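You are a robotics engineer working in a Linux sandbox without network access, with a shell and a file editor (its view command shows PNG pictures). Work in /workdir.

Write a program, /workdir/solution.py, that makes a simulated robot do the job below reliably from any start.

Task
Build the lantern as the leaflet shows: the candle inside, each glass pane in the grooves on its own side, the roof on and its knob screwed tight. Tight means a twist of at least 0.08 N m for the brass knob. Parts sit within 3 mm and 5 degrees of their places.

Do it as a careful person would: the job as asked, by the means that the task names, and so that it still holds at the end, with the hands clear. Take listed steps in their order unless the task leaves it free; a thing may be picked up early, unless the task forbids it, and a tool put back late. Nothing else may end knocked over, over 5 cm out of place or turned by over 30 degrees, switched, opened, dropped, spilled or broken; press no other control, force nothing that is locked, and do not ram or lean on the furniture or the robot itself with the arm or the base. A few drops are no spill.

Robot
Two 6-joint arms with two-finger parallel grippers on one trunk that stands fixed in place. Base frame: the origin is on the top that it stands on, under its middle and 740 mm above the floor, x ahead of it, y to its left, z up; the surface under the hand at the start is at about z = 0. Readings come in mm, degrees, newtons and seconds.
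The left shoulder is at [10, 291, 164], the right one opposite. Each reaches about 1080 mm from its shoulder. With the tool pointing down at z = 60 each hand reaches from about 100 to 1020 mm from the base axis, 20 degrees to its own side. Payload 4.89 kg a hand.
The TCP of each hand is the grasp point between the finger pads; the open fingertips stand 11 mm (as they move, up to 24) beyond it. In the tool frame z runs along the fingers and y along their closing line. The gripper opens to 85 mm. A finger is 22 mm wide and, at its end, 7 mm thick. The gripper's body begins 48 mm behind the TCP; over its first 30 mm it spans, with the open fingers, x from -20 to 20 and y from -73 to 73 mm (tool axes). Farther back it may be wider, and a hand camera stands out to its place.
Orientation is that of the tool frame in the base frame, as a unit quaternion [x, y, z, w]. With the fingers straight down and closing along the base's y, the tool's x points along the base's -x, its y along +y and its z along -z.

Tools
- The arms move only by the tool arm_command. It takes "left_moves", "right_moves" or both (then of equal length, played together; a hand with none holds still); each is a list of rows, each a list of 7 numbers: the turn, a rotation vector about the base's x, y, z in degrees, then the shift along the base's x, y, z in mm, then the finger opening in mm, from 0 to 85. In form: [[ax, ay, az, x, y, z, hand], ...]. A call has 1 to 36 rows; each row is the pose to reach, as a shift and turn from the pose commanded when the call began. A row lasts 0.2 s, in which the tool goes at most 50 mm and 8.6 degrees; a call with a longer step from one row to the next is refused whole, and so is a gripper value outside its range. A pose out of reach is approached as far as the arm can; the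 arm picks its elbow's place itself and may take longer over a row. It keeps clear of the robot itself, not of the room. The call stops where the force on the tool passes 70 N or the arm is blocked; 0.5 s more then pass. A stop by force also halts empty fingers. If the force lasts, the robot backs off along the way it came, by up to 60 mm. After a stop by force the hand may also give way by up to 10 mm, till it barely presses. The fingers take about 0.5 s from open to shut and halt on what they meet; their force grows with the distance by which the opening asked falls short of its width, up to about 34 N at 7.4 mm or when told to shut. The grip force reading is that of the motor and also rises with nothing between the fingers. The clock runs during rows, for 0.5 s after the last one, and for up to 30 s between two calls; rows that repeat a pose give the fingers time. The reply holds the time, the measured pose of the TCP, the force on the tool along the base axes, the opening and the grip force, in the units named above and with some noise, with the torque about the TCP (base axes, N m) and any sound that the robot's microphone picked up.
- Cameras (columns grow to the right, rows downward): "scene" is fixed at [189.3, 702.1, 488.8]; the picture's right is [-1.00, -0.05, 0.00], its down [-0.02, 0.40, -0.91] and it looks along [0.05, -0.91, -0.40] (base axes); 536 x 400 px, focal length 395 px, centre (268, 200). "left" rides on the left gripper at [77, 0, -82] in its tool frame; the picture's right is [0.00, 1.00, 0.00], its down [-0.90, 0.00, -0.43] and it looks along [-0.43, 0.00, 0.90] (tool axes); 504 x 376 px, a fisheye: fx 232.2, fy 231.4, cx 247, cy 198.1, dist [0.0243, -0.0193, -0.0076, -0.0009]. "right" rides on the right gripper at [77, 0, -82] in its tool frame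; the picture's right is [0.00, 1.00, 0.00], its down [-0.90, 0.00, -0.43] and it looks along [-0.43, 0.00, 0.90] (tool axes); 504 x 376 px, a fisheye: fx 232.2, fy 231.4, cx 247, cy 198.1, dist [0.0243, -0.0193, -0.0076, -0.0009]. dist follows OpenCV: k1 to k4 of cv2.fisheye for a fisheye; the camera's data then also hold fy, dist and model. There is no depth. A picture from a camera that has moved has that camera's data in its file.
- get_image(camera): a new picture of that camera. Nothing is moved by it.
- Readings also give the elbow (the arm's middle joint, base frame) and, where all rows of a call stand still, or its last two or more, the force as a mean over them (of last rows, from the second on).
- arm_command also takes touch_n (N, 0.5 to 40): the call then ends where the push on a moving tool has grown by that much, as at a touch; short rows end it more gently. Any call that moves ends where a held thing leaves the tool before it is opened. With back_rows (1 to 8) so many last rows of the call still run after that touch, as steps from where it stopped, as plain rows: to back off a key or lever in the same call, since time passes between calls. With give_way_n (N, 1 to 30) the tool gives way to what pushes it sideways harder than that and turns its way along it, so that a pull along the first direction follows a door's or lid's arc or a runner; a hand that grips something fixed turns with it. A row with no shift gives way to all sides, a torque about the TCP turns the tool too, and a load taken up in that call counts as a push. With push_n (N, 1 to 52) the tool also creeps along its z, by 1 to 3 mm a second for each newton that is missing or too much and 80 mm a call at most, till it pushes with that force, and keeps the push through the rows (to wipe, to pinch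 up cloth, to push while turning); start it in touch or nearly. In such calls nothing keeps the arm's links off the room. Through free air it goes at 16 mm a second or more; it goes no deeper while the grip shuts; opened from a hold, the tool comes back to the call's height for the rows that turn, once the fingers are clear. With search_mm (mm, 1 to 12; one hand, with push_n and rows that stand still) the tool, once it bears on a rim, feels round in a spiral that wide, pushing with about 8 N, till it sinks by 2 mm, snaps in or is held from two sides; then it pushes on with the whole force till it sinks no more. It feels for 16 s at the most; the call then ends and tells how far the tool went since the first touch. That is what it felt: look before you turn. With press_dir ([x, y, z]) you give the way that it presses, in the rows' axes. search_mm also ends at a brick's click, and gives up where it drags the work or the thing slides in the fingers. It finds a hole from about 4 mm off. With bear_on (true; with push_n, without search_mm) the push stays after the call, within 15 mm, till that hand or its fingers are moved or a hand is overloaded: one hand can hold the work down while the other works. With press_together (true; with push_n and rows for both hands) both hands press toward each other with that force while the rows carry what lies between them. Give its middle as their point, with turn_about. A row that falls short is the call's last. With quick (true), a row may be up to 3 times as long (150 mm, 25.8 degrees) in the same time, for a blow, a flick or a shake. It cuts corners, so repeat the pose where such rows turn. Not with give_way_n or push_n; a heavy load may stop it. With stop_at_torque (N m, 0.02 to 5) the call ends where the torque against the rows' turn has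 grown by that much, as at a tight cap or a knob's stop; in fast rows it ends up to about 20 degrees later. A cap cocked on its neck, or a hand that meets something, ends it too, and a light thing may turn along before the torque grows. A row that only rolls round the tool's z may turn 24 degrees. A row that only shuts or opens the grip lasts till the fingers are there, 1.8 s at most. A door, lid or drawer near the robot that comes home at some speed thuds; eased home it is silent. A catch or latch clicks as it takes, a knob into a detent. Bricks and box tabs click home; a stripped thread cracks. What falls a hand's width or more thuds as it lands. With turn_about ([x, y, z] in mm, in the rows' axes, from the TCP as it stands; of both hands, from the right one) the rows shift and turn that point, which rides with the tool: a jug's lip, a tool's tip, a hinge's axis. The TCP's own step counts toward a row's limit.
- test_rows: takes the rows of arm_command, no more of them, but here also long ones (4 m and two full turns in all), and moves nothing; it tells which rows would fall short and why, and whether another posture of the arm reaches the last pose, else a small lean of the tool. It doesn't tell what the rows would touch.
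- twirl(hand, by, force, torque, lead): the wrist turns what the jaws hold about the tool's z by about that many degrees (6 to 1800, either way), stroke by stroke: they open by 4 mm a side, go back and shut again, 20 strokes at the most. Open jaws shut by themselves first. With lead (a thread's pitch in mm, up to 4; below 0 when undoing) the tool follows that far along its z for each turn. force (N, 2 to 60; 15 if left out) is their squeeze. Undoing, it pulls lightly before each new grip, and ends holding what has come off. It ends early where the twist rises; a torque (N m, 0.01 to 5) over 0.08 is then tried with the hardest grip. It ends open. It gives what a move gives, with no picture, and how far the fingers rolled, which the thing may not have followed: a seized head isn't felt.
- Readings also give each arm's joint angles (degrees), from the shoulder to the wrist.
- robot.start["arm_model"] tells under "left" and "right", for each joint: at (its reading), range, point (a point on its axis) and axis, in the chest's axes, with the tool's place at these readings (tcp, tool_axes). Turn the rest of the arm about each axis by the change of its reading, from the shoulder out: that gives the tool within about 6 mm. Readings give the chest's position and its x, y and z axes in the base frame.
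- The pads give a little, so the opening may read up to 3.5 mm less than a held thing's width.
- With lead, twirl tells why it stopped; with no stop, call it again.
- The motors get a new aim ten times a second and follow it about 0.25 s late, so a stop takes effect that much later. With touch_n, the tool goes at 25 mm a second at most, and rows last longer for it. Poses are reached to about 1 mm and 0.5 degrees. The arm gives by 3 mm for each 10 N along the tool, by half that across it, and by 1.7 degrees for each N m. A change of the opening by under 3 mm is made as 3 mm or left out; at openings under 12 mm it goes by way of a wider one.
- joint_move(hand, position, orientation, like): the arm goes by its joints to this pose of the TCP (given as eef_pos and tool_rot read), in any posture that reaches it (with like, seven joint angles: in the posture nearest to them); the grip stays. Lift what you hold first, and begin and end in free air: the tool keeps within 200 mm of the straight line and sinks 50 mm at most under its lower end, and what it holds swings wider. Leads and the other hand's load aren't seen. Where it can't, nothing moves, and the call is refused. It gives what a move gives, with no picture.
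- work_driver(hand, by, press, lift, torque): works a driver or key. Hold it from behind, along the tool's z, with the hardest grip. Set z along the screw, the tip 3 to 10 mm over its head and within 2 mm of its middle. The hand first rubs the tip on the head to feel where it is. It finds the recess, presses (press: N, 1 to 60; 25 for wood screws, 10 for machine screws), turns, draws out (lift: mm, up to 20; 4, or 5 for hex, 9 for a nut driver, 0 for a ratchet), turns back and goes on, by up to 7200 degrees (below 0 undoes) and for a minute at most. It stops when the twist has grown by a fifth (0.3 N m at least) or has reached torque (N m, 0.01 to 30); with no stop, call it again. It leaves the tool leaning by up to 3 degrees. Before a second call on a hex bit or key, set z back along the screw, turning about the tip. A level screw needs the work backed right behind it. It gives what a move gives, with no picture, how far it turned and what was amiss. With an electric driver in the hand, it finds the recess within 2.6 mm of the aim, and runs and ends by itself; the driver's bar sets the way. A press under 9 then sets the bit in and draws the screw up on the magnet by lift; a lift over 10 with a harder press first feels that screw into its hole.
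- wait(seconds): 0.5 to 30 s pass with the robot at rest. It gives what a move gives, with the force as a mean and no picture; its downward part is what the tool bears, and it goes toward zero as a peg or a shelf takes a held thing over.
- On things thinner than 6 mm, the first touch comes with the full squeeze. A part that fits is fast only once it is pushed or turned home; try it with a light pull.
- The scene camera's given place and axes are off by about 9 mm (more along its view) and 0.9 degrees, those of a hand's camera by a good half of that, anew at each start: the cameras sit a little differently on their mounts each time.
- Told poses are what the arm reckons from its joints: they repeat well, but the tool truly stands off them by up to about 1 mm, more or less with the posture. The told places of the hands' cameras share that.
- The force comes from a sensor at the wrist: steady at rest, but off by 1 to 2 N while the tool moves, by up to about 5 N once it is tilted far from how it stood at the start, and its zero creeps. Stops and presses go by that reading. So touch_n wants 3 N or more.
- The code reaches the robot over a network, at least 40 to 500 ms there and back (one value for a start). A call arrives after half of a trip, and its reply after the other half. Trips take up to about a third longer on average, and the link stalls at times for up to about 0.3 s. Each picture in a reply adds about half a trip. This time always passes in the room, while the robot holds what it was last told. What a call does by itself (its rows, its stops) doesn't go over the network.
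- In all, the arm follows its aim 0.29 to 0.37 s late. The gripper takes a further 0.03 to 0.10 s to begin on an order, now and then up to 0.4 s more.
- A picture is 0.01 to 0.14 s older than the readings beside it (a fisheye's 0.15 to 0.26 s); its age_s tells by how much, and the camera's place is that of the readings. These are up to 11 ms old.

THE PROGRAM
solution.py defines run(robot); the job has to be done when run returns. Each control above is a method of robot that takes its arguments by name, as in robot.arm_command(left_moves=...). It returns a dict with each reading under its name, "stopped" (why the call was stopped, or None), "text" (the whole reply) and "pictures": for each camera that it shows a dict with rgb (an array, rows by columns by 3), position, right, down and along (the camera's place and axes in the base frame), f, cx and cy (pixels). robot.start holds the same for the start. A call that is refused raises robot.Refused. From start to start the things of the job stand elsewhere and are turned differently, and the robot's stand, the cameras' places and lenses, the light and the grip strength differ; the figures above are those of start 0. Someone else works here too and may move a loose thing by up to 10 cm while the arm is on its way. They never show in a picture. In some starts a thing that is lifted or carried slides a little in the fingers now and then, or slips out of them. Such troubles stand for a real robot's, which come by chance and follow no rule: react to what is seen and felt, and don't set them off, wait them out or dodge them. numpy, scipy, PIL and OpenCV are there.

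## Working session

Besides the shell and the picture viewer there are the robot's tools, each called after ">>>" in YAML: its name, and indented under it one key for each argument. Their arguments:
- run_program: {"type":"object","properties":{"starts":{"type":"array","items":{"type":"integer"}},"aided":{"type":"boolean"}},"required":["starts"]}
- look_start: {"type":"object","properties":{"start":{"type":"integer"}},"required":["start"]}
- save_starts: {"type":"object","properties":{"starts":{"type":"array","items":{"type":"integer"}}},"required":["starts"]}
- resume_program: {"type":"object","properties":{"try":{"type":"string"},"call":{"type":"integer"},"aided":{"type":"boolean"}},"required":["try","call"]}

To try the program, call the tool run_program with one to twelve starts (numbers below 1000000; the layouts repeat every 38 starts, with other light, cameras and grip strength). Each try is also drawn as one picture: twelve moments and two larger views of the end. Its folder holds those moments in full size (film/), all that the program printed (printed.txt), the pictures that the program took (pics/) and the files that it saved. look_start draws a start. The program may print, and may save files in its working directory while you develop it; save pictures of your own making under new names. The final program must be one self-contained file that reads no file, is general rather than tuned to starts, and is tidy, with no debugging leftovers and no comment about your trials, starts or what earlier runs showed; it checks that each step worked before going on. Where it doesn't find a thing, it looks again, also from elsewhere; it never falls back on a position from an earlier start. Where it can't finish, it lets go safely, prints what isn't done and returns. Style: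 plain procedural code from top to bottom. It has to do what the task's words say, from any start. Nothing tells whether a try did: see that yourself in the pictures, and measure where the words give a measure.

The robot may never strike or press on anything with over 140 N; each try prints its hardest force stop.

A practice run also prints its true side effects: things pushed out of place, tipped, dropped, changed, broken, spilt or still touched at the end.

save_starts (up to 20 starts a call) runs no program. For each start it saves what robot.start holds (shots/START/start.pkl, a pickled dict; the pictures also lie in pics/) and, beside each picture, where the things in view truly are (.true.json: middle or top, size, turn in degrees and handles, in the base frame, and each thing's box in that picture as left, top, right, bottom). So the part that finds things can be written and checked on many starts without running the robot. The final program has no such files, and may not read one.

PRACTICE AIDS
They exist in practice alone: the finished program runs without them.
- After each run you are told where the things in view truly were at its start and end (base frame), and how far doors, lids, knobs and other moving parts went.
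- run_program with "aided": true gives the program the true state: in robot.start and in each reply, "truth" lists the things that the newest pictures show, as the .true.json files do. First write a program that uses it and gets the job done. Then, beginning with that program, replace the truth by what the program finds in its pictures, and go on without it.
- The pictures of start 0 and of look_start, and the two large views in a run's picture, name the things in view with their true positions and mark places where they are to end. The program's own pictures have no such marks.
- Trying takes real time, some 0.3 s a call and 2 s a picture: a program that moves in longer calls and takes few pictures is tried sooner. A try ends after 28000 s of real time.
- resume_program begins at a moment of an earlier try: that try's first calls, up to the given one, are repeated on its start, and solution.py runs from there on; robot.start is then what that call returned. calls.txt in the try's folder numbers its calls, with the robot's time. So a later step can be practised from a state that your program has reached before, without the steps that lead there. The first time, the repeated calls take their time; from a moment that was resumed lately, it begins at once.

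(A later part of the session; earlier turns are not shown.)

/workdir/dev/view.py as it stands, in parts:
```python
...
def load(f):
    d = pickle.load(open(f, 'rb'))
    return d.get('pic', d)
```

View /workdir/tmp/a.png

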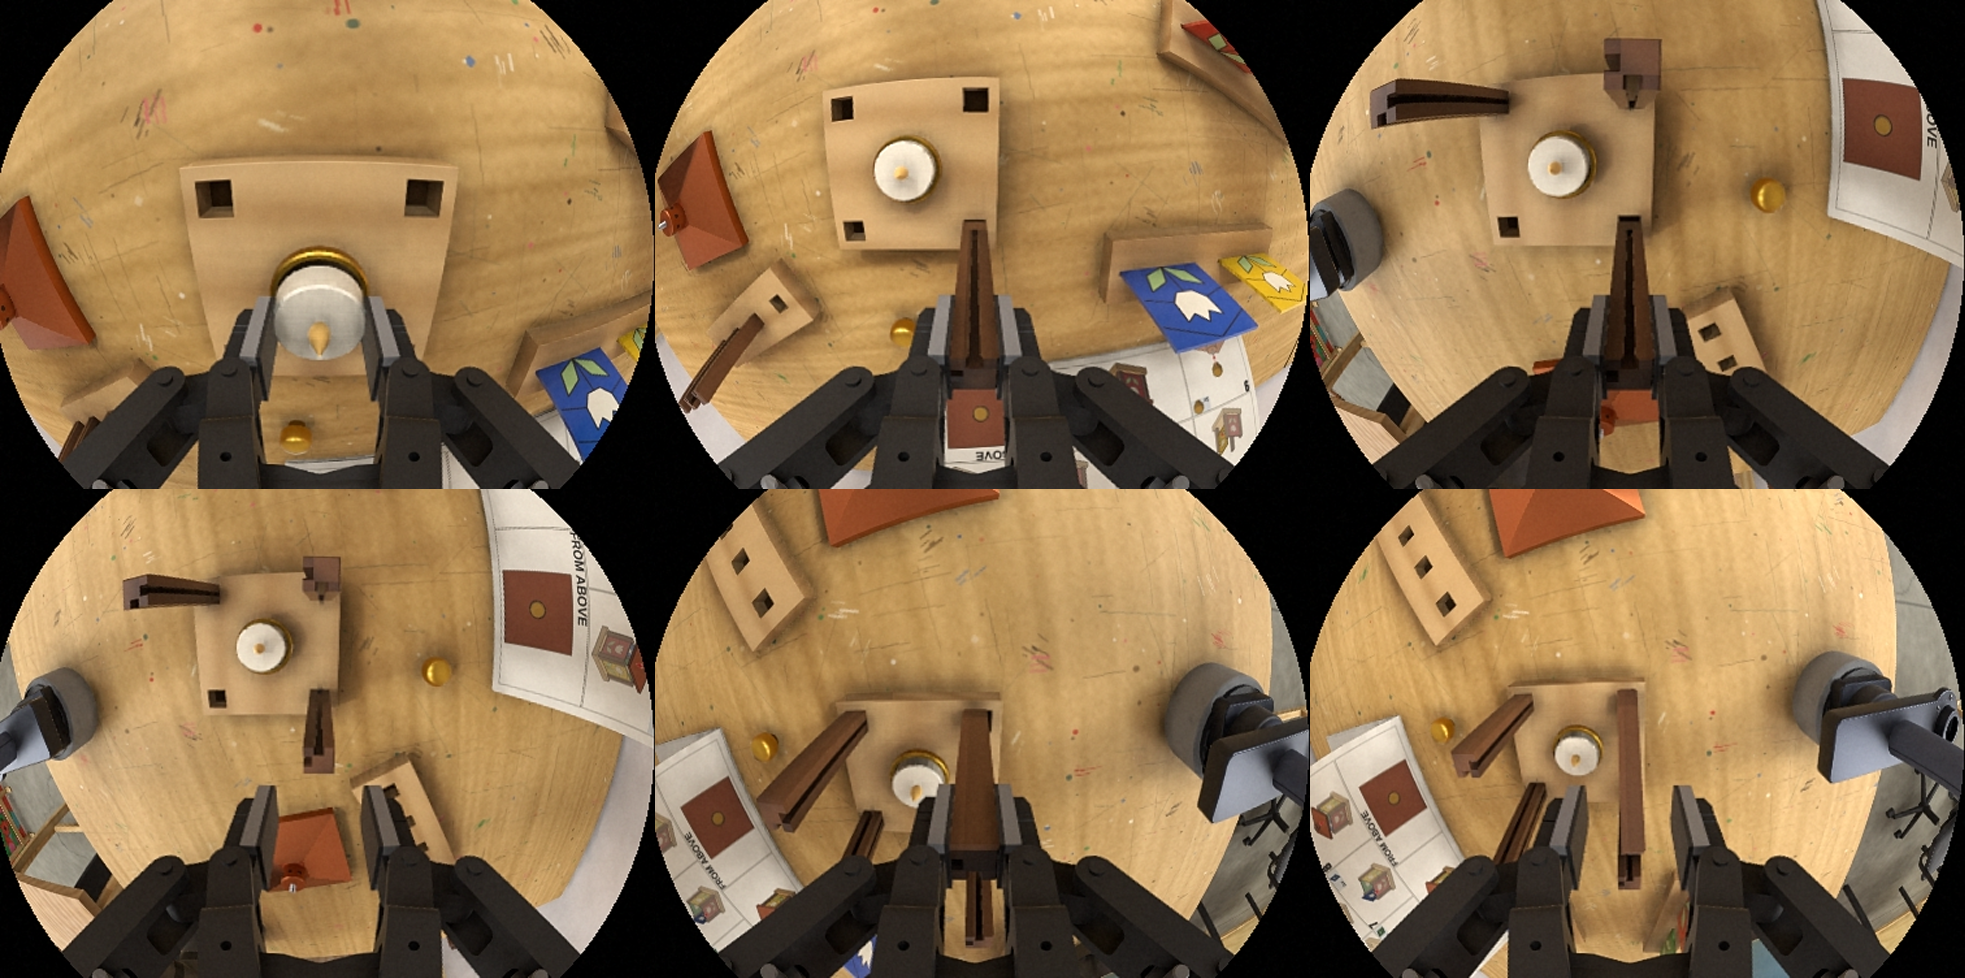

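View /workdir/runs/007_start10/film.png

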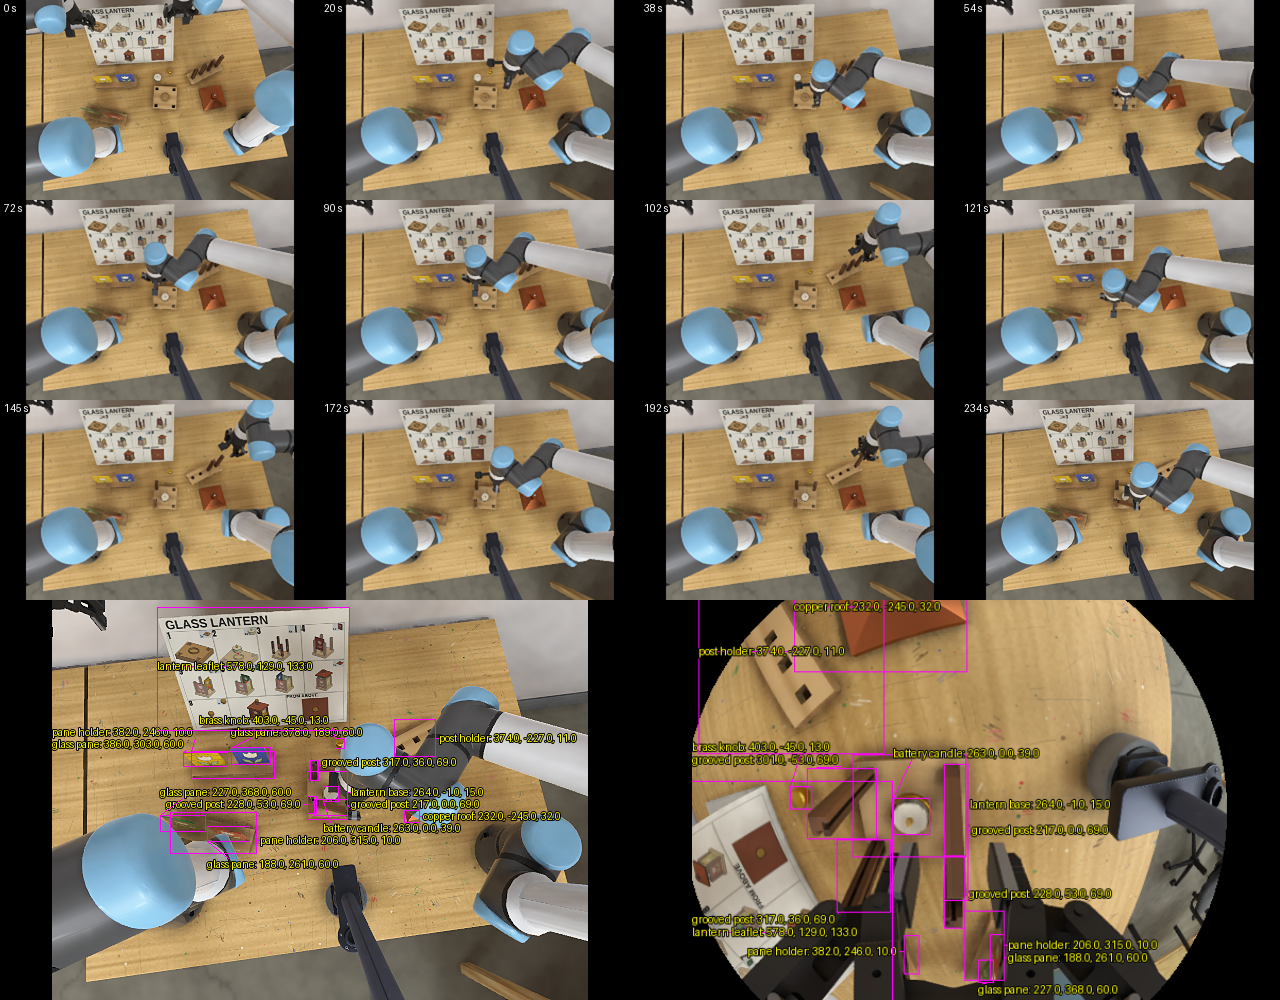

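```bash
cd /workdir && ls && cat dev/core.py
```

```text
dev
pics
runs
shots
solution.py
start0
tmp
import cv2
import numpy as np
from scipy.optimize import least_squares
from scipy.spatial.transform import Rotation

HANDS = ("left", "right")
SIDE = {"left": 1, "right": -1}
OTHER = {"left": "right", "right": "left"}
DOWN = np.diag([-1.0, 1.0, -1.0])
UP = np.array([0.0, 0.0, 1.0])
CAMERA_AT = np.array([77.0, 0.0, -82.0])

state = {}


class Trouble(Exception):
    """A step did not work out."""


# ---------------------------------------------------------------- geometry

def vec(*values):
    return np.array(values, float)


def at_height(point, z):
    return vec(point[0], point[1], z)


def wrap(angle, period=360.0):
    return (angle + period / 2) % period - period / 2


def turn(rotvec):
    return Rotation.from_rotvec(rotvec, degrees=True).as_matrix()


def turn_of(matrix):
    return Rotation.from_matrix(matrix).as_rotvec(degrees=True)


def spin(yaw):
    return turn([0.0, 0.0, yaw])


def heading(direction):
    return float(np.degrees(np.arctan2(direction[1], direction[0])))


def frame(position, axes=None):
    pose = np.eye(4)
    pose[:3, 3] = position
    if axes is not None:
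        pose[:3, :3] = axes
    return pose


def standing(position, yaw=0.0):
    return frame(position, spin(yaw))


def pointing_down(position, yaw):
    return frame(position, spin(yaw) @ DOWN)


def shifted(pose, shift):
    return frame(pose[:3, 3] + shift, pose[:3, :3])


def apply(pose, points):
    return np.asarray(points, float) @ pose[:3, :3].T + pose[:3, 3]


def yaw_of(pose):
    return heading(pose[:3, 0])


def lean_of(pose):
    return float(np.degrees(np.arccos(min(1.0, abs(pose[2, 2])))))


def gap_between(a, b):
    return np.linalg.norm(a[:3, 3] - b[:3, 3]), np.linalg.norm(turn_of(a[:3, :3] @ b[:3, :3].T))


# ---------------------------------------------------------------- moving the arms

def order(method, **arguments):
    reply = getattr(state["robot"], method)(**arguments)
    state["reply"] = reply
    return reply


def reading(hand, name):
    return np.array(state["reply"][hand + "_" + name], float)


def tool_pose(hand):
    return frame(reading(hand, "eef_pos"), Rotation.from_quat(reading(hand, "tool_rot")).as_matrix())


def tool_yaw(hand):
    """Yaw of the tool, counted through as the wrist joint has wound it."""
    joints = reading(hand, "joint angles")
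    rough = SIDE[hand] * (joints[6] - joints[0])
    return rough + wrap(heading(-state[hand]["aim"][:3, 0]) - rough)


def row_to(aim, pose, gap):
    rotation = turn_of(pose[:3, :3] @ aim[:3, :3].T)
    return [float(v) for v in (*rotation, *(pose[:3, 3] - aim[:3, 3]), gap)]


def steps_between(a, b, step, swing=8.0):
    rotation = turn_of(b[:3, :3] @ a[:3, :3].T)
    shift = b[:3, 3] - a[:3, 3]
    count = max(1, int(np.ceil(max(np.linalg.norm(shift) / step, np.linalg.norm(rotation) / swing))))
    return [frame(a[:3, 3] + shift * k / count, turn(rotation * k / count) @ a[:3, :3])
            for k in range(1, count + 1)]


def move(hand, *poses, gap=None, step=40.0, rest=1, **options):
    """Take the tool through the poses in straight lines; returns why it stopped, or None."""
    arm = state[hand]
    arm["gap"] = arm["gap"] if gap is None else gap
    path = [arm["aim"]]
    for pose in poses or [arm["aim"]]:
        path += steps_between(path[-1], pose, step)
    path = path[1:] + [path[-1]] * rest
    for first in range(0, len(path), 36):
        part = path[first:first + 36]
        rows = [row_to(arm["aim"], pose, arm["gap"]) for pose in part]
        reply = order("arm_command", **{hand + "_moves": rows}, **options)
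        off, twist = gap_between(tool_pose(hand), part[-1])
        short = off > 6 or twist > 3
        if reply["stopped"] or short or "push_n" in options or "give_way_n" in options:
            arm["aim"] = tool_pose(hand)
            return reply["stopped"] or ("fell short" if short and not options else None)
        arm["aim"] = part[-1]
    return None


def swing_path(hand, position, yaw):
    """Poses of a straight move with the tool down that winds the wrist to the given yaw."""
    start, yaw0 = state[hand]["aim"][:3, 3], tool_yaw(hand)
    count = 1 + int(abs(yaw - yaw0) // 90)
    return [pointing_down(start + (position - start) * k / count, yaw0 + (yaw - yaw0) * k / count)
            for k in range(1, count + 1)]


# ---------------------------------------------------------------- cameras

def corrected(picture, fix):
    """The camera of a picture with the found errors of its mount and lens taken out."""
    u, _, v = np.linalg.svd(np.stack([picture["right"], picture["down"], picture["along"]], 1))
    told = frame(picture["position"], u @ v)
    zoom = 1 + fix[6] / 100
    return {"rgb": picture["rgb"], "told": told, "picture": picture,
            "pose": told @ frame(fix[:3], turn(fix[3:6])),
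            "focal": vec(picture["f"], picture["fy"]) * zoom,
            "centre": vec(picture["cx"], picture["cy"]) + fix[7:9],
            "dist": np.asarray(picture["dist"], float) + [fix[9] / 100, 0, 0, 0]}


def project(view, points):
    local = (np.asarray(points, float) - view["pose"][:3, 3]) @ view["pose"][:3, :3]
    radius = np.hypot(local[..., 0], local[..., 1]) + 1e-9
    angle = np.arctan2(radius, local[..., 2])
    bent = angle * np.polyval([*view["dist"][::-1], 1], np.minimum(angle, 1.35) ** 2)
    return view["centre"] + view["focal"] * local[..., :2] * (bent / radius)[..., None]


def rays(view, pixels):
    flat = (np.asarray(pixels, float) - view["centre"]) / view["focal"]
    bent = np.linalg.norm(flat, axis=-1) + 1e-9
    angle = bent
    for _ in range(5):
        angle = bent / np.polyval([*view["dist"][::-1], 1], np.minimum(angle, 1.35) ** 2)
    local = np.concatenate([flat * (np.sin(angle) / bent)[..., None], np.cos(angle)[..., None]], -1)
    return local @ view["pose"][:3, :3].T


def on_level(view, pixels, z):
    origin, way = view["pose"][:3, 3], rays(view, pixels)
    return origin + way * ((z - origin[2]) / np.minimum(way[..., 2], -1e-3))[..., None]


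def sample(image, pixels, smooth=cv2.INTER_LINEAR):
    pixels = np.asarray(pixels, np.float32)
    return cv2.remap(image, pixels[..., 0], pixels[..., 1], smooth)


def level_grid(centre, half, pitch, z):
    ticks = np.arange(-half, half + pitch / 2, pitch)
    return np.stack(np.broadcast_arrays(centre[0] + ticks[None, :], centre[1] + ticks[:, None], float(z)), -1)


def look(hand):
    picture = state["robot"].get_image(camera=hand)["pictures"][hand]
    view = corrected(picture, state[hand]["fix"])
    view["tool"] = view["told"] @ state[hand]["mount"]
    view["gap"] = float(reading(hand, "finger_gap"))
    return view


def table_grain(view, grid):
    """The table's fine markings as seen from above, and where they can be trusted."""
    rgb = view["rgb"].astype(np.float32)
    woody = ((rgb[..., 0] > 60) & (rgb[..., 0] > 1.2 * rgb[..., 2])).astype(np.uint8)
    woody = cv2.erode(cv2.morphologyEx(woody, cv2.MORPH_CLOSE, np.ones((5, 5))), np.ones((5, 5)))
    pixels = project(view, grid)
    grain = sample(np.log(rgb.mean(2) + 8), pixels, cv2.INTER_CUBIC)
    offset = grid - view["pose"][:3, 3]
    steep = np.hypot(offset[..., 0], offset[..., 1]) < -1.15 * offset[..., 2]
    usable = sample(woody, pixels, cv2.INTER_NEAREST) * steep
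    return cv2.GaussianBlur(grain, (0, 0), 1) - cv2.GaussianBlur(grain, (0, 0), 4), usable


def match_grain(first, second, grid, reach):
    """Pairs of table points at which two top views show the same marking."""
    half = 14
    rim = half + reach + 1
    usable = np.zeros_like(first[1])
    usable[rim:-rim, rim:-rim] = cv2.erode(first[1] & second[1], np.ones((33, 33)))[rim:-rim, rim:-rim]
    corners = cv2.goodFeaturesToTrack(first[0], 250, 0.003, 14, mask=usable, blockSize=9)
    pairs = []
    for x, y in [] if corners is None else corners[:, 0].astype(int):
        window = second[0][y - rim + 1:y + rim, x - rim + 1:x + rim]
        score = cv2.matchTemplate(window, first[0][y - half:y + half + 1, x - half:x + half + 1], cv2.TM_CCOEFF_NORMED)
        _, best, _, (i, j) = cv2.minMaxLoc(score)
        if best < 0.7 or min(i, j) == 0 or max(i, j) == 2 * reach:
            continue
        s = score[j - 1:j + 2, i - 1:i + 2]
        skew = (s[2, 2] + s[0, 0] - s[2, 0] - s[0, 2]) / 4
        curve = np.array([[s[1, 0] + s[1, 2] - 2 * best, skew], [skew, s[0, 1] + s[2, 1] - 2 * best]])
        if np.linalg.eigvalsh(curve)[1] < -0.03:
            slide = vec(i, j) - reach - np.linalg.solve(curve, [(s[1, 2] - s[1, 0]) / 2, (s[2, 1] - s[0, 1]) / 2])
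            pairs.append([grid[y, x], grid[y, x] + vec(*slide, 0)])
    return np.array(pairs).reshape(-1, 2, 3)


def calibrate(views):
    """Errors of a hand camera's mount and lens, from views of the table that have to agree."""
    spread = vec(3, 3, 6, 0.6, 0.6, 0.6, 1, 1, 1, 1, 0.15, 0.15)
    grid = level_grid(np.mean([view["tool"][:3, 3] for view in views], 0), 330, 1.0, 0)

    def adjusted(fix):
        result = [corrected(view["picture"], fix) for view in views]
        for new, view in zip(result, views):
            pivot = view["tool"][:3, 3]
            new["pose"] = frame(pivot, turn([fix[10], fix[11], 0])) @ frame(-pivot) @ new["pose"]
        return result

    def misfit(fix):
        cameras = adjusted(fix)
        apart = np.concatenate([(on_level(cameras[i], a, 0) - on_level(cameras[j], b, 0))[:, :2].ravel()
                                for i, j, a, b in links])
        return np.r_[np.sign(apart) * np.sqrt(np.log1p((apart / scatter) ** 2)), 3 * fix / spread]

    fix = np.zeros(12)
    for reach, scatter in ((20, 2.0), (4, 0.6), (2, 0.3)):
        cameras = adjusted(fix)
        grains = [table_grain(camera, grid) for camera in cameras]
        links = []
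        for j in range(len(views)):
            for i in range(j):
                pairs = match_grain(grains[i], grains[j], grid, reach)
                links.append((i, j, project(cameras[i], pairs[:, 0]), project(cameras[j], pairs[:, 1])))
        solved = least_squares(misfit, fix, x_scale=spread, max_nfev=25)
        fix = solved.x
    return fix, int((np.abs(solved.fun[:-12]) < 1).sum() // 2)


# ---------------------------------------------------------------- fitting a part's edges to pictures

def line(a, b, outward, pitch=1.5, trim=1.0):
    """Points along a straight edge; each row is the point, the edge's direction and its outer side."""
    a, b = vec(*a), vec(*b)
    length = np.linalg.norm(b - a)
    way = (b - a) / length
    spots = np.linspace(trim, length - trim, max(2, int((length - 2 * trim) / pitch) + 1))
    return np.array([[a + way * s, way, outward] for s in spots], float)


def square(centre, half, pitch=1.5, trim=1.5):
    return np.concatenate([
        line(centre + spin(a) @ vec(half, -half, 0), centre + spin(a) @ vec(half, half, 0), spin(a)[:, 0], pitch, trim)
        for a in (0, 90, 180, 270)])


def circle(z, radius, count=60):
    return np.array([[spin(a)[:, 0] * radius + UP * z, spin(a)[:, 1], spin(a)[:, 0]]
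                     for a in np.arange(count) * 360 / count])


def unhidden(view, points):
    """Which points lie in the picture and clear of the hand's own fingers."""
    pixels = project(view, points)
    height, width = view["rgb"].shape[:2]
    inside = (np.abs(pixels - [width / 2, height / 2]) < [width / 2 - 4, height / 2 - 4]).all(-1)
    inside &= np.linalg.norm(pixels - [width / 2, height / 2], axis=-1) < 0.48 * width
    to_tool = np.linalg.inv(view["tool"])
    eye, local = apply(to_tool, view["pose"][:3, 3]), apply(to_tool, points)
    tips = 26 - 13 * (view["gap"] / 85) ** 2
    for x in (12.0, 0.0, -12.0):
        share = (eye[0] - x) / np.maximum(eye[0] - local[..., 0], 1e-6)
        cut = eye + (local - eye) * share[..., None]
        fingers = (np.abs(cut[..., 1]) > view["gap"] / 2 - 1) & (np.abs(cut[..., 1]) < 75) & (cut[..., 2] < tips)
        inside &= ~((share < 1) & (fingers | (cut[..., 2] < -40)))
    return inside


def find_edges(view, shade, edges, reach, least):
    """For each model point, the nearby pixel at which the shade rises most toward the outer side."""
    pixels = project(view, edges[:, 0])
    along = project(view, edges[:, 0] + 0.1 * edges[:, 1]) - pixels
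    normal = along[:, ::-1] * [1, -1] / (np.linalg.norm(along, axis=1)[:, None] + 1e-9)
    normal *= np.sign(((project(view, edges[:, 0] + 0.1 * edges[:, 2]) - pixels) * normal).sum(1))[:, None]
    offsets = np.arange(-reach - 1, reach + 1.01, 0.25)
    profile = sample(shade, pixels[:, None] + offsets[None, :, None] * normal[:, None], cv2.INTER_CUBIC)
    rise = cv2.GaussianBlur(profile[:, 4:] - profile[:, :-4], (9, 1), 1.5)
    offsets = offsets[2:-2]
    best = np.argmax((rise * (1 - 0.4 * (offsets / (reach + 1)) ** 2))[:, 1:-1], 1) + 1
    before, peak, after = (rise[np.arange(len(best)), best + k] for k in (-1, 0, 1))
    bend = np.minimum(before - 2 * peak + after, -1e-9)
    found = offsets[best] + 0.25 * np.clip((before - after) / (2 * bend), -2, 2)
    good = (peak > least) & (np.abs(found) < reach)
    return pixels + normal * found[:, None], normal, good


def fit_edges(views, shade_of, model, pose, spread, reaches=(5, 2.5, 1.5), least=0.04):
    """Pose at which the model's edges lie on the pictured ones, and the share of edges that do.

    model(view, pose) lists the edges that the view shows, in the part's own frame.
    spread tells how far the part may be off along and about its own axes.
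    """
    spread = vec(*spread)
    free = np.flatnonzero(spread)
    shades = [shade_of(view["rgb"].astype(np.float32)) for view in views]

    def posed(values):
        full = np.zeros(6)
        full[free] = values[:-1]
        return pose @ frame(full[:3], turn(full[3:]))

    def distances(values):
        return np.concatenate([((project(view, apply(posed(values), points)) - pixels) * normal).sum(1) + values[-1]
                               for view, points, pixels, normal in seen])

    def misfit(values):
        apart = distances(values) / scatter
        return np.r_[np.sign(apart) * np.sqrt(np.log1p(apart ** 2)), values / np.r_[spread[free], 0.1]]

    values = np.zeros(len(free) + 1)
    for reach in reaches:
        seen, total, now, scatter = [], 0, posed(values), reach / 4
        for view, shade in zip(views, shades):
            edges = model(view, now)
            edges = edges[unhidden(view, apply(now, edges[:, 0]))]
            if len(edges):
                placed = edges @ now[:3, :3].T + [now[:3, 3], np.zeros(3), np.zeros(3)]
                pixels, normal, good = find_edges(view, shade, placed, reach, least)
                seen.append((view, edges[good, 0], pixels[good], normal[good]))
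                total += len(edges)
        if sum(len(entry[1]) for entry in seen) < 8:
            return pose, 0.0
        values = least_squares(misfit, values, max_nfev=15).x
    state["last_fit"] = (views, seen, posed(values), values)
    return posed(values), float((np.abs(distances(values)) < 0.7).sum() / total)


def brightness(rgb):
    grey = rgb.mean(2)
    return grey / np.percentile(grey, 75)


def begin(robot):
    state.update(robot=robot, reply=robot.start)
    for hand in HANDS:
        pose = tool_pose(hand)
        told = corrected(robot.start["pictures"][hand], np.zeros(10))["told"]
        mount = np.linalg.inv(frame(CAMERA_AT, pose[:3, :3].T @ told[:3, :3]))
        state[hand] = {"aim": pose, "gap": 85.0, "fix": np.zeros(12), "mount": mount}
```

```bash
cd /workdir && cat dev/dbg.py dev/e1.py dev/view.py dev/mont.py; ls dev runs
```

```text
# ---- dev helpers
import pickle, json, time
np.set_printoptions(suppress=True, linewidth=200, precision=2)
LOG = open('log.txt', 'a')
def log(*a):
    print(*a, file=LOG); LOG.flush()
def show(h, tag=''):
    r = state['reply']
    log(f"{tag:10s} {h[0]} t{r['time_s']} p{r[h+'_eef_pos']} aim{np.round(state[h]['aim'][:3,3],1)} F{r[h+'_wrist_force']} T{r[h+'_ft_torque']} gap {r[h+'_finger_gap']} gf {r[h+'_gripper_force']} stop {r['stopped']}",
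        {k: v for k, v in r.items() if not k.startswith(('left', 'right', 'chest', 'time', 'truth', 'pictures', 'text', 'stopped'))} or '')
def keep(view, name):
    pickle.dump(view, open(name + '.pkl', 'wb')); return view
def ps(pose):
    return f"{np.round(pose[:3,3],2)} yaw {yaw_of(pose):.2f} z-axis {np.round(np.degrees(pose[:2,2]),2)}"
def truth(name):
    return [t for t in state['truth'] if t['name'] == name]
def cal_hand(h):
    sg = SIDE[h]; views = []
    for p, y in (((330, sg * 100, 330), 0), ((300, sg * 100, 200), 0), ((300, sg * 100, 200), sg * -110), ((300, sg * 100, 200), sg * 110), ((300, 0, 200), 0)):
        move(h, *swing_path(h, vec(*p), y), rest=2); views.append(look(h))
    t = time.process_time()
    state[h]['fix'], n = calibrate(views)
    log('cal', h, state[h]['fix'], n, time.process_time() - t)
    pickle.dump(views, open(f'cal_{h}.pkl', 'wb'))
SOCKETS = np.concatenate([square(spin(a) @ vec(45, 45, 0) + UP * 22, 8.25) for a in (0, 90, 180, 270)])
def post_top(view, pose):
    return square(UP * 130, 8, 1.0, 1.0)
def fit_base(v, pose):
    return fit_edges([v], brightness, lambda v, p: SOCKETS, pose, (5, 5, 1, 0, 0, 5))
def run(robot):
    begin(robot); state['truth'] = robot.start['truth']
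    for h in HANDS: move(h, shifted(state[h]['aim'], UP * (380 - state[h]['aim'][2, 3])))
    move('left', pointing_down(vec(520, 420, 420), 0))
    h = 'right'
    cal_hand(h)
    t = truth('lantern base')[0]; base = standing(at_height(t['centre'], 0), wrap(t['yaw'], 90))
    for y, z in ((0, 120), (90, 120), (-90, 120), (0, 180)):
        yy = yaw_of(base) + y
        move(h, *swing_path(h, at_height(base[:3, 3], z) + spin(yy) @ vec(50, 0, 0), yy), rest=2)
        b, q = fit_base(keep(look(h), f'base{y}_{z}'), base); log('base', ps(b), q, state['last_fit'][3])
    base = b
    yy = yaw_of(base)
    c = vec(*truth('battery candle')[0]['centre'])
    move(h, *swing_path(h, at_height(c, 180), yy), gap=60)
    move(h, pointing_down(at_height(c, 30.5), yy)); show(h, 'at candle')
    move(h, gap=0, rest=0); show(h, 'grip')
    move(h, pointing_down(at_height(c, 90), yy), rest=3); show(h, 'lift'); keep(look(h), 'candle_held')
    move(h, pointing_down(at_height(base[:3, 3], 90), yy), pointing_down(at_height(base[:3, 3], 65), yy), rest=3); show(h, 'over'); keep(look(h), 'candle_over')
    move(h, pointing_down(at_height(base[:3, 3], 48), yy), step=2, touch_n=4, rest=0); show(h, 'down')
    order('wait', seconds=0.5); show(h, 'wait')
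    move(h, gap=55, rest=0); show(h, 'open')
    move(h, pointing_down(at_height(base[:3, 3], 180), yy)); keep(look(h), 'candle_done')
    for i, t in enumerate(truth('grooved post')):
        post = standing(at_height(t['centre'], 6), t['yaw'])
        gy = wrap(t['yaw'] - (90 if i % 2 else 0), 180); gy = gy + 180 if gy < -90 else gy
        move(h, *swing_path(h, at_height(post[:3, 3], 175) + spin(gy) @ vec(77, 0, 0), gy), gap=40, rest=2)
        post, q = fit_edges([keep(look(h), f'post{i}')], brightness, post_top, post, (5, 5, 0, 0, 0, 5)); log('post', ps(post), q, t['centre'], t['yaw'], state['last_fit'][3])
        gy += wrap(yaw_of(post) - gy, 90)
        move(h, pointing_down(at_height(post[:3, 3], 175), gy), pointing_down(at_height(post[:3, 3], 124), gy), rest=2); show(h, 'at post')
        move(h, gap=0, rest=0); show(h, 'grip')
        move(h, pointing_down(at_height(post[:3, 3], 150), gy), step=5, rest=3); show(h, 'out')
        move(h, pointing_down(at_height(post[:3, 3], 275), gy))
        py = yaw_of(post)
        cands = [(abs(gy + d), gy + d, k) for k in range(4) for d in [wrap(yaw_of(base) + 90 * k - py)] if k not in state.setdefault('used', [])]
        _, ty, k = min(cands); state['used'].append(k)
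        s = apply(base, spin(90 * k) @ vec(-45, -45, 0)) + spin(ty) @ vec(*[(0, 0), (0, 1.0), (1.5, 0), (0, -2.5)][i], 0)
        move(h, *swing_path(h, at_height(s, 275), ty))
        move(h, pointing_down(at_height(s, 144), ty), rest=3); show(h, 'over'); keep(look(h), f'post{i}_over')
        for z in (141, 139, 137, 135, 130, 126, 124, 123, 122, 121, 120):
            move(h, pointing_down(at_height(s, z), ty), step=1, rest=3); show(h, f'z{z}')
            if reading(h, 'wrist_force')[2] > 12: break
        keep(look(h), f'post{i}_down')
        if z > 128:
            move(h, pointing_down(at_height(s, 141), ty))
            move(h, push_n=12, search_mm=4, rest=3); show(h, 'search'); log(state['reply']['text'][-600:])
        move(h, shifted(state[h]['aim'], UP * 6), step=1, rest=3); show(h, 'pull')
        move(h, shifted(state[h]['aim'], -UP * 6), step=1, rest=3); show(h, 'push')
        move(h, gap=35, rest=0)
        move(h, pointing_down(at_height(s, 190), ty), rest=2)
        b, q = fit_base(keep(look(h), f'post{i}_done'), base); log('base', ps(b), q)
import numpy as np, cv2, pickle
from PIL import Image
def project(pic, P):
    P = np.asarray(P, float); d = P - pic['position']
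    x, y, z = d @ pic['right'], d @ pic['down'], d @ pic['along']
    if pic.get('model') == 'fisheye':
        r = np.hypot(x, y) + 1e-9; th = np.arctan2(r, z); k = pic['dist']; t2 = th * th
        s = th * (1 + t2 * (k[0] + t2 * (k[1] + t2 * (k[2] + t2 * k[3])))) / r
        return np.stack([pic['cx'] + pic['f'] * x * s, pic['cy'] + pic['fy'] * y * s], -1)
    return np.stack([pic['cx'] + pic['f'] * x / z, pic['cy'] + pic['f'] * y / z], -1)
def rect(pic, c, u, v, w, h, res, interp=cv2.INTER_CUBIC):
    a = (np.arange(int(w * res)) + .5) / res - w / 2; b = (np.arange(int(h * res)) + .5) / res - h / 2
    P = np.array(c) + a[None, :, None] * np.array(u) + b[:, None, None] * np.array(v)
    q = project(pic, P).astype(np.float32)
    return cv2.remap(pic['rgb'], q[..., 0], q[..., 1], interp)
def load(f):
    d = pickle.load(open(f, 'rb'))
    return d.get('pic', d)
import sys; sys.path.insert(0,'/workdir/dev')
from view import *
def mont(files, out, cols=2, scale=2):
    ims=[load(f)['rgb'] if f.endswith('pkl') else np.array(Image.open(f).convert('RGB')) for f in files]
    ims=[cv2.resize(i,None,fx=scale,fy=scale,interpolation=cv2.INTER_CUBIC) for i in ims]
    h=max(i.shape[0] for i in ims); w=max(i.shape[1] for i in ims)
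    W=np.zeros((h*((len(ims)+cols-1)//cols),w*cols,3),np.uint8)
    for k,i in enumerate(ims): W[k//cols*h:k//cols*h+i.shape[0],k%cols*w:k%cols*w+i.shape[1]]=i
    Image.fromarray(W).save(out)
if __name__=='__main__':
    mont(sys.argv[4:],sys.argv[1],int(sys.argv[2]),float(sys.argv[3]))
dev:
base.py
cal0.py
cal1.py
cal2.py
cal3.py
core.py
dbg.py
e1.py
geo.py
geo2.py
mont.py
view.py

runs:
003_start14
004_start4
005_start4
006_start0
006_start10
006_start13
006_start3
007_start10
```

View /workdir/start0/pics/000_scene.png

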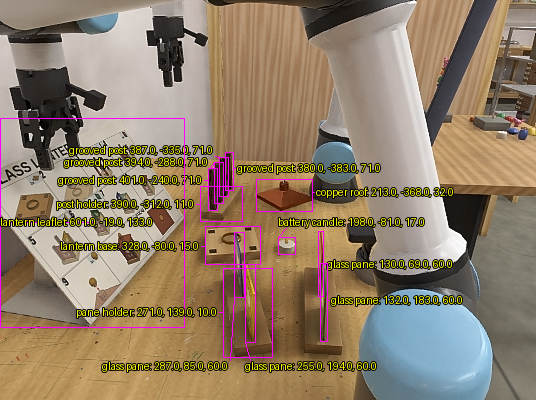

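```bash
cd /workdir && python3 - <<'E'
import json,glob
for s in (10,):
    seen={}
    for f in glob.glob(f'shots/{s}/pics/*.true.json'):
        d=json.load(open(f))
        for t in (d if isinstance(d,list) else d.get('things',d)):
            seen[json.dumps({k:v for k,v in t.items() if k!='box'})]=1
    for k in seen: print(k)
E
ls runs/007_start10 runs/007_start10/film; cat runs/007_start10/calls.txt | tail -5
```

```text
{"name": "lantern base", "centre": [262.0, 1.0, 15.0], "size": [120.0, 120.0, 29.0], "yaw": -101.0, "tilt": 0, "foot_top_z": [0.0, 29.0]}
{"name": "grooved post", "centre": [350.0, -159.0, 71.0], "size": [16.0, 16.0, 130.0], "yaw": 110.0, "tilt": 0, "foot_top_z": [6.0, 136.0]}
{"name": "grooved post", "centre": [367.0, -204.0, 71.0], "size": [16.0, 16.0, 130.0], "yaw": -160.0, "tilt": 0, "foot_top_z": [6.0, 136.0]}
{"name": "grooved post", "centre": [383.0, -249.0, 71.0], "size": [16.0, 16.0, 130.0], "yaw": 110.0, "tilt": 0, "foot_top_z": [6.0, 136.0]}
{"name": "grooved post", "centre": [400.0, -294.0, 71.0], "size": [16.0, 16.0, 130.0], "yaw": -160.0, "tilt": 0, "foot_top_z": [6.0, 136.0]}
{"name": "battery candle", "centre": [380.0, 26.0, 17.0], "size": [38.0, 38.0, 33.0], "yaw": 0.0, "tilt": 0, "foot_top_z": [0.0, 33.0]}
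{"name": "glass pane", "centre": [188.0, 261.0, 60.0], "size": [82.0, 3.0, 108.0], "yaw": -110.0, "tilt": 2, "foot_top_z": [6.0, 114.0]}
{"name": "glass pane", "centre": [386.0, 303.0, 60.0], "size": [82.0, 3.0, 108.0], "yaw": -95.0, "tilt": 2, "foot_top_z": [6.0, 114.0]}
{"name": "glass pane", "centre": [227.0, 368.0, 60.0], "size": [82.0, 3.0, 108.0], "yaw": -110.0, "tilt": 2, "foot_top_z": [6.0, 114.0]}
{"name": "glass pane", "centre": [378.0, 189.0, 60.0], "size": [82.0, 3.0, 108.0], "yaw": -95.0, "tilt": 2, "foot_top_z": [6.0, 114.0]}
{"name": "copper roof", "centre": [232.0, -245.0, 32.0], "size": [120.0, 120.0, 64.0], "yaw": 93.0, "tilt": 0, "foot_top_z": [0.0, 64.0]}
{"name": "brass knob", "centre": [403.0, -45.0, 13.0], "size": [26.0, 26.0, 26.0], "yaw": 6.0, "tilt": 0, "foot_top_z": [0.0, 26.0]}
{"name": "lantern leaflet", "centre": [578.0, 129.0, 133.0], "size": [420.0, 193.0, 265.0], "yaw": -94.0, "tilt": 0, "foot_top_z": [0.0, 265.0]}
{"name": "post holder", "centre": [375.0, -227.0, 11.0], "size": [190.0, 64.0, 22.0], "yaw": -70.0, "tilt": 0, "foot_top_z": [0.0, 22.0]}
{"name": "pane holder", "centre": [382.0, 246.0, 10.0], "size": [216.0, 60.0, 20.0], "yaw": -95.0, "tilt": 0, "foot_top_z": [0.0, 20.0]}
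{"name": "pane holder", "centre": [206.0, 315.0, 10.0], "size": [216.0, 60.0, 20.0], "yaw": -110.0, "tilt": 0, "foot_top_z": [0.0, 20.0]}
runs/007_start10:
base-90_120.pkl
base0_120.pkl
base0_180.pkl
base90_120.pkl
cal_right.pkl
calls.txt
candle_done.pkl
candle_held.pkl
candle_over.pkl
film
film.png
log.txt
pics
post0.pkl
post0_done.pkl
post0_down.pkl
post0_over.pkl
post1.pkl
post1_done.pkl
post1_down.pkl
post1_over.pkl
post2.pkl
post2_done.pkl
post2_down.pkl
post2_over.pkl
post3.pkl
post3_done.pkl
post3_down.pkl
post3_over.pkl
printed.txt
solution.py

runs/007_start10/film:
00_0s.png
01_20s.png
02_38s.png
03_54s.png
04_72s.png
05_90s.png
06_102s.png
07_121s.png
08_145s.png
09_172s.png
10_192s.png
11_234s.png
128 228.4 s arm_command
129 230.9 s arm_command
130 232.4 s arm_command
131 233.8 s arm_command
132 233.9 s get_image
```

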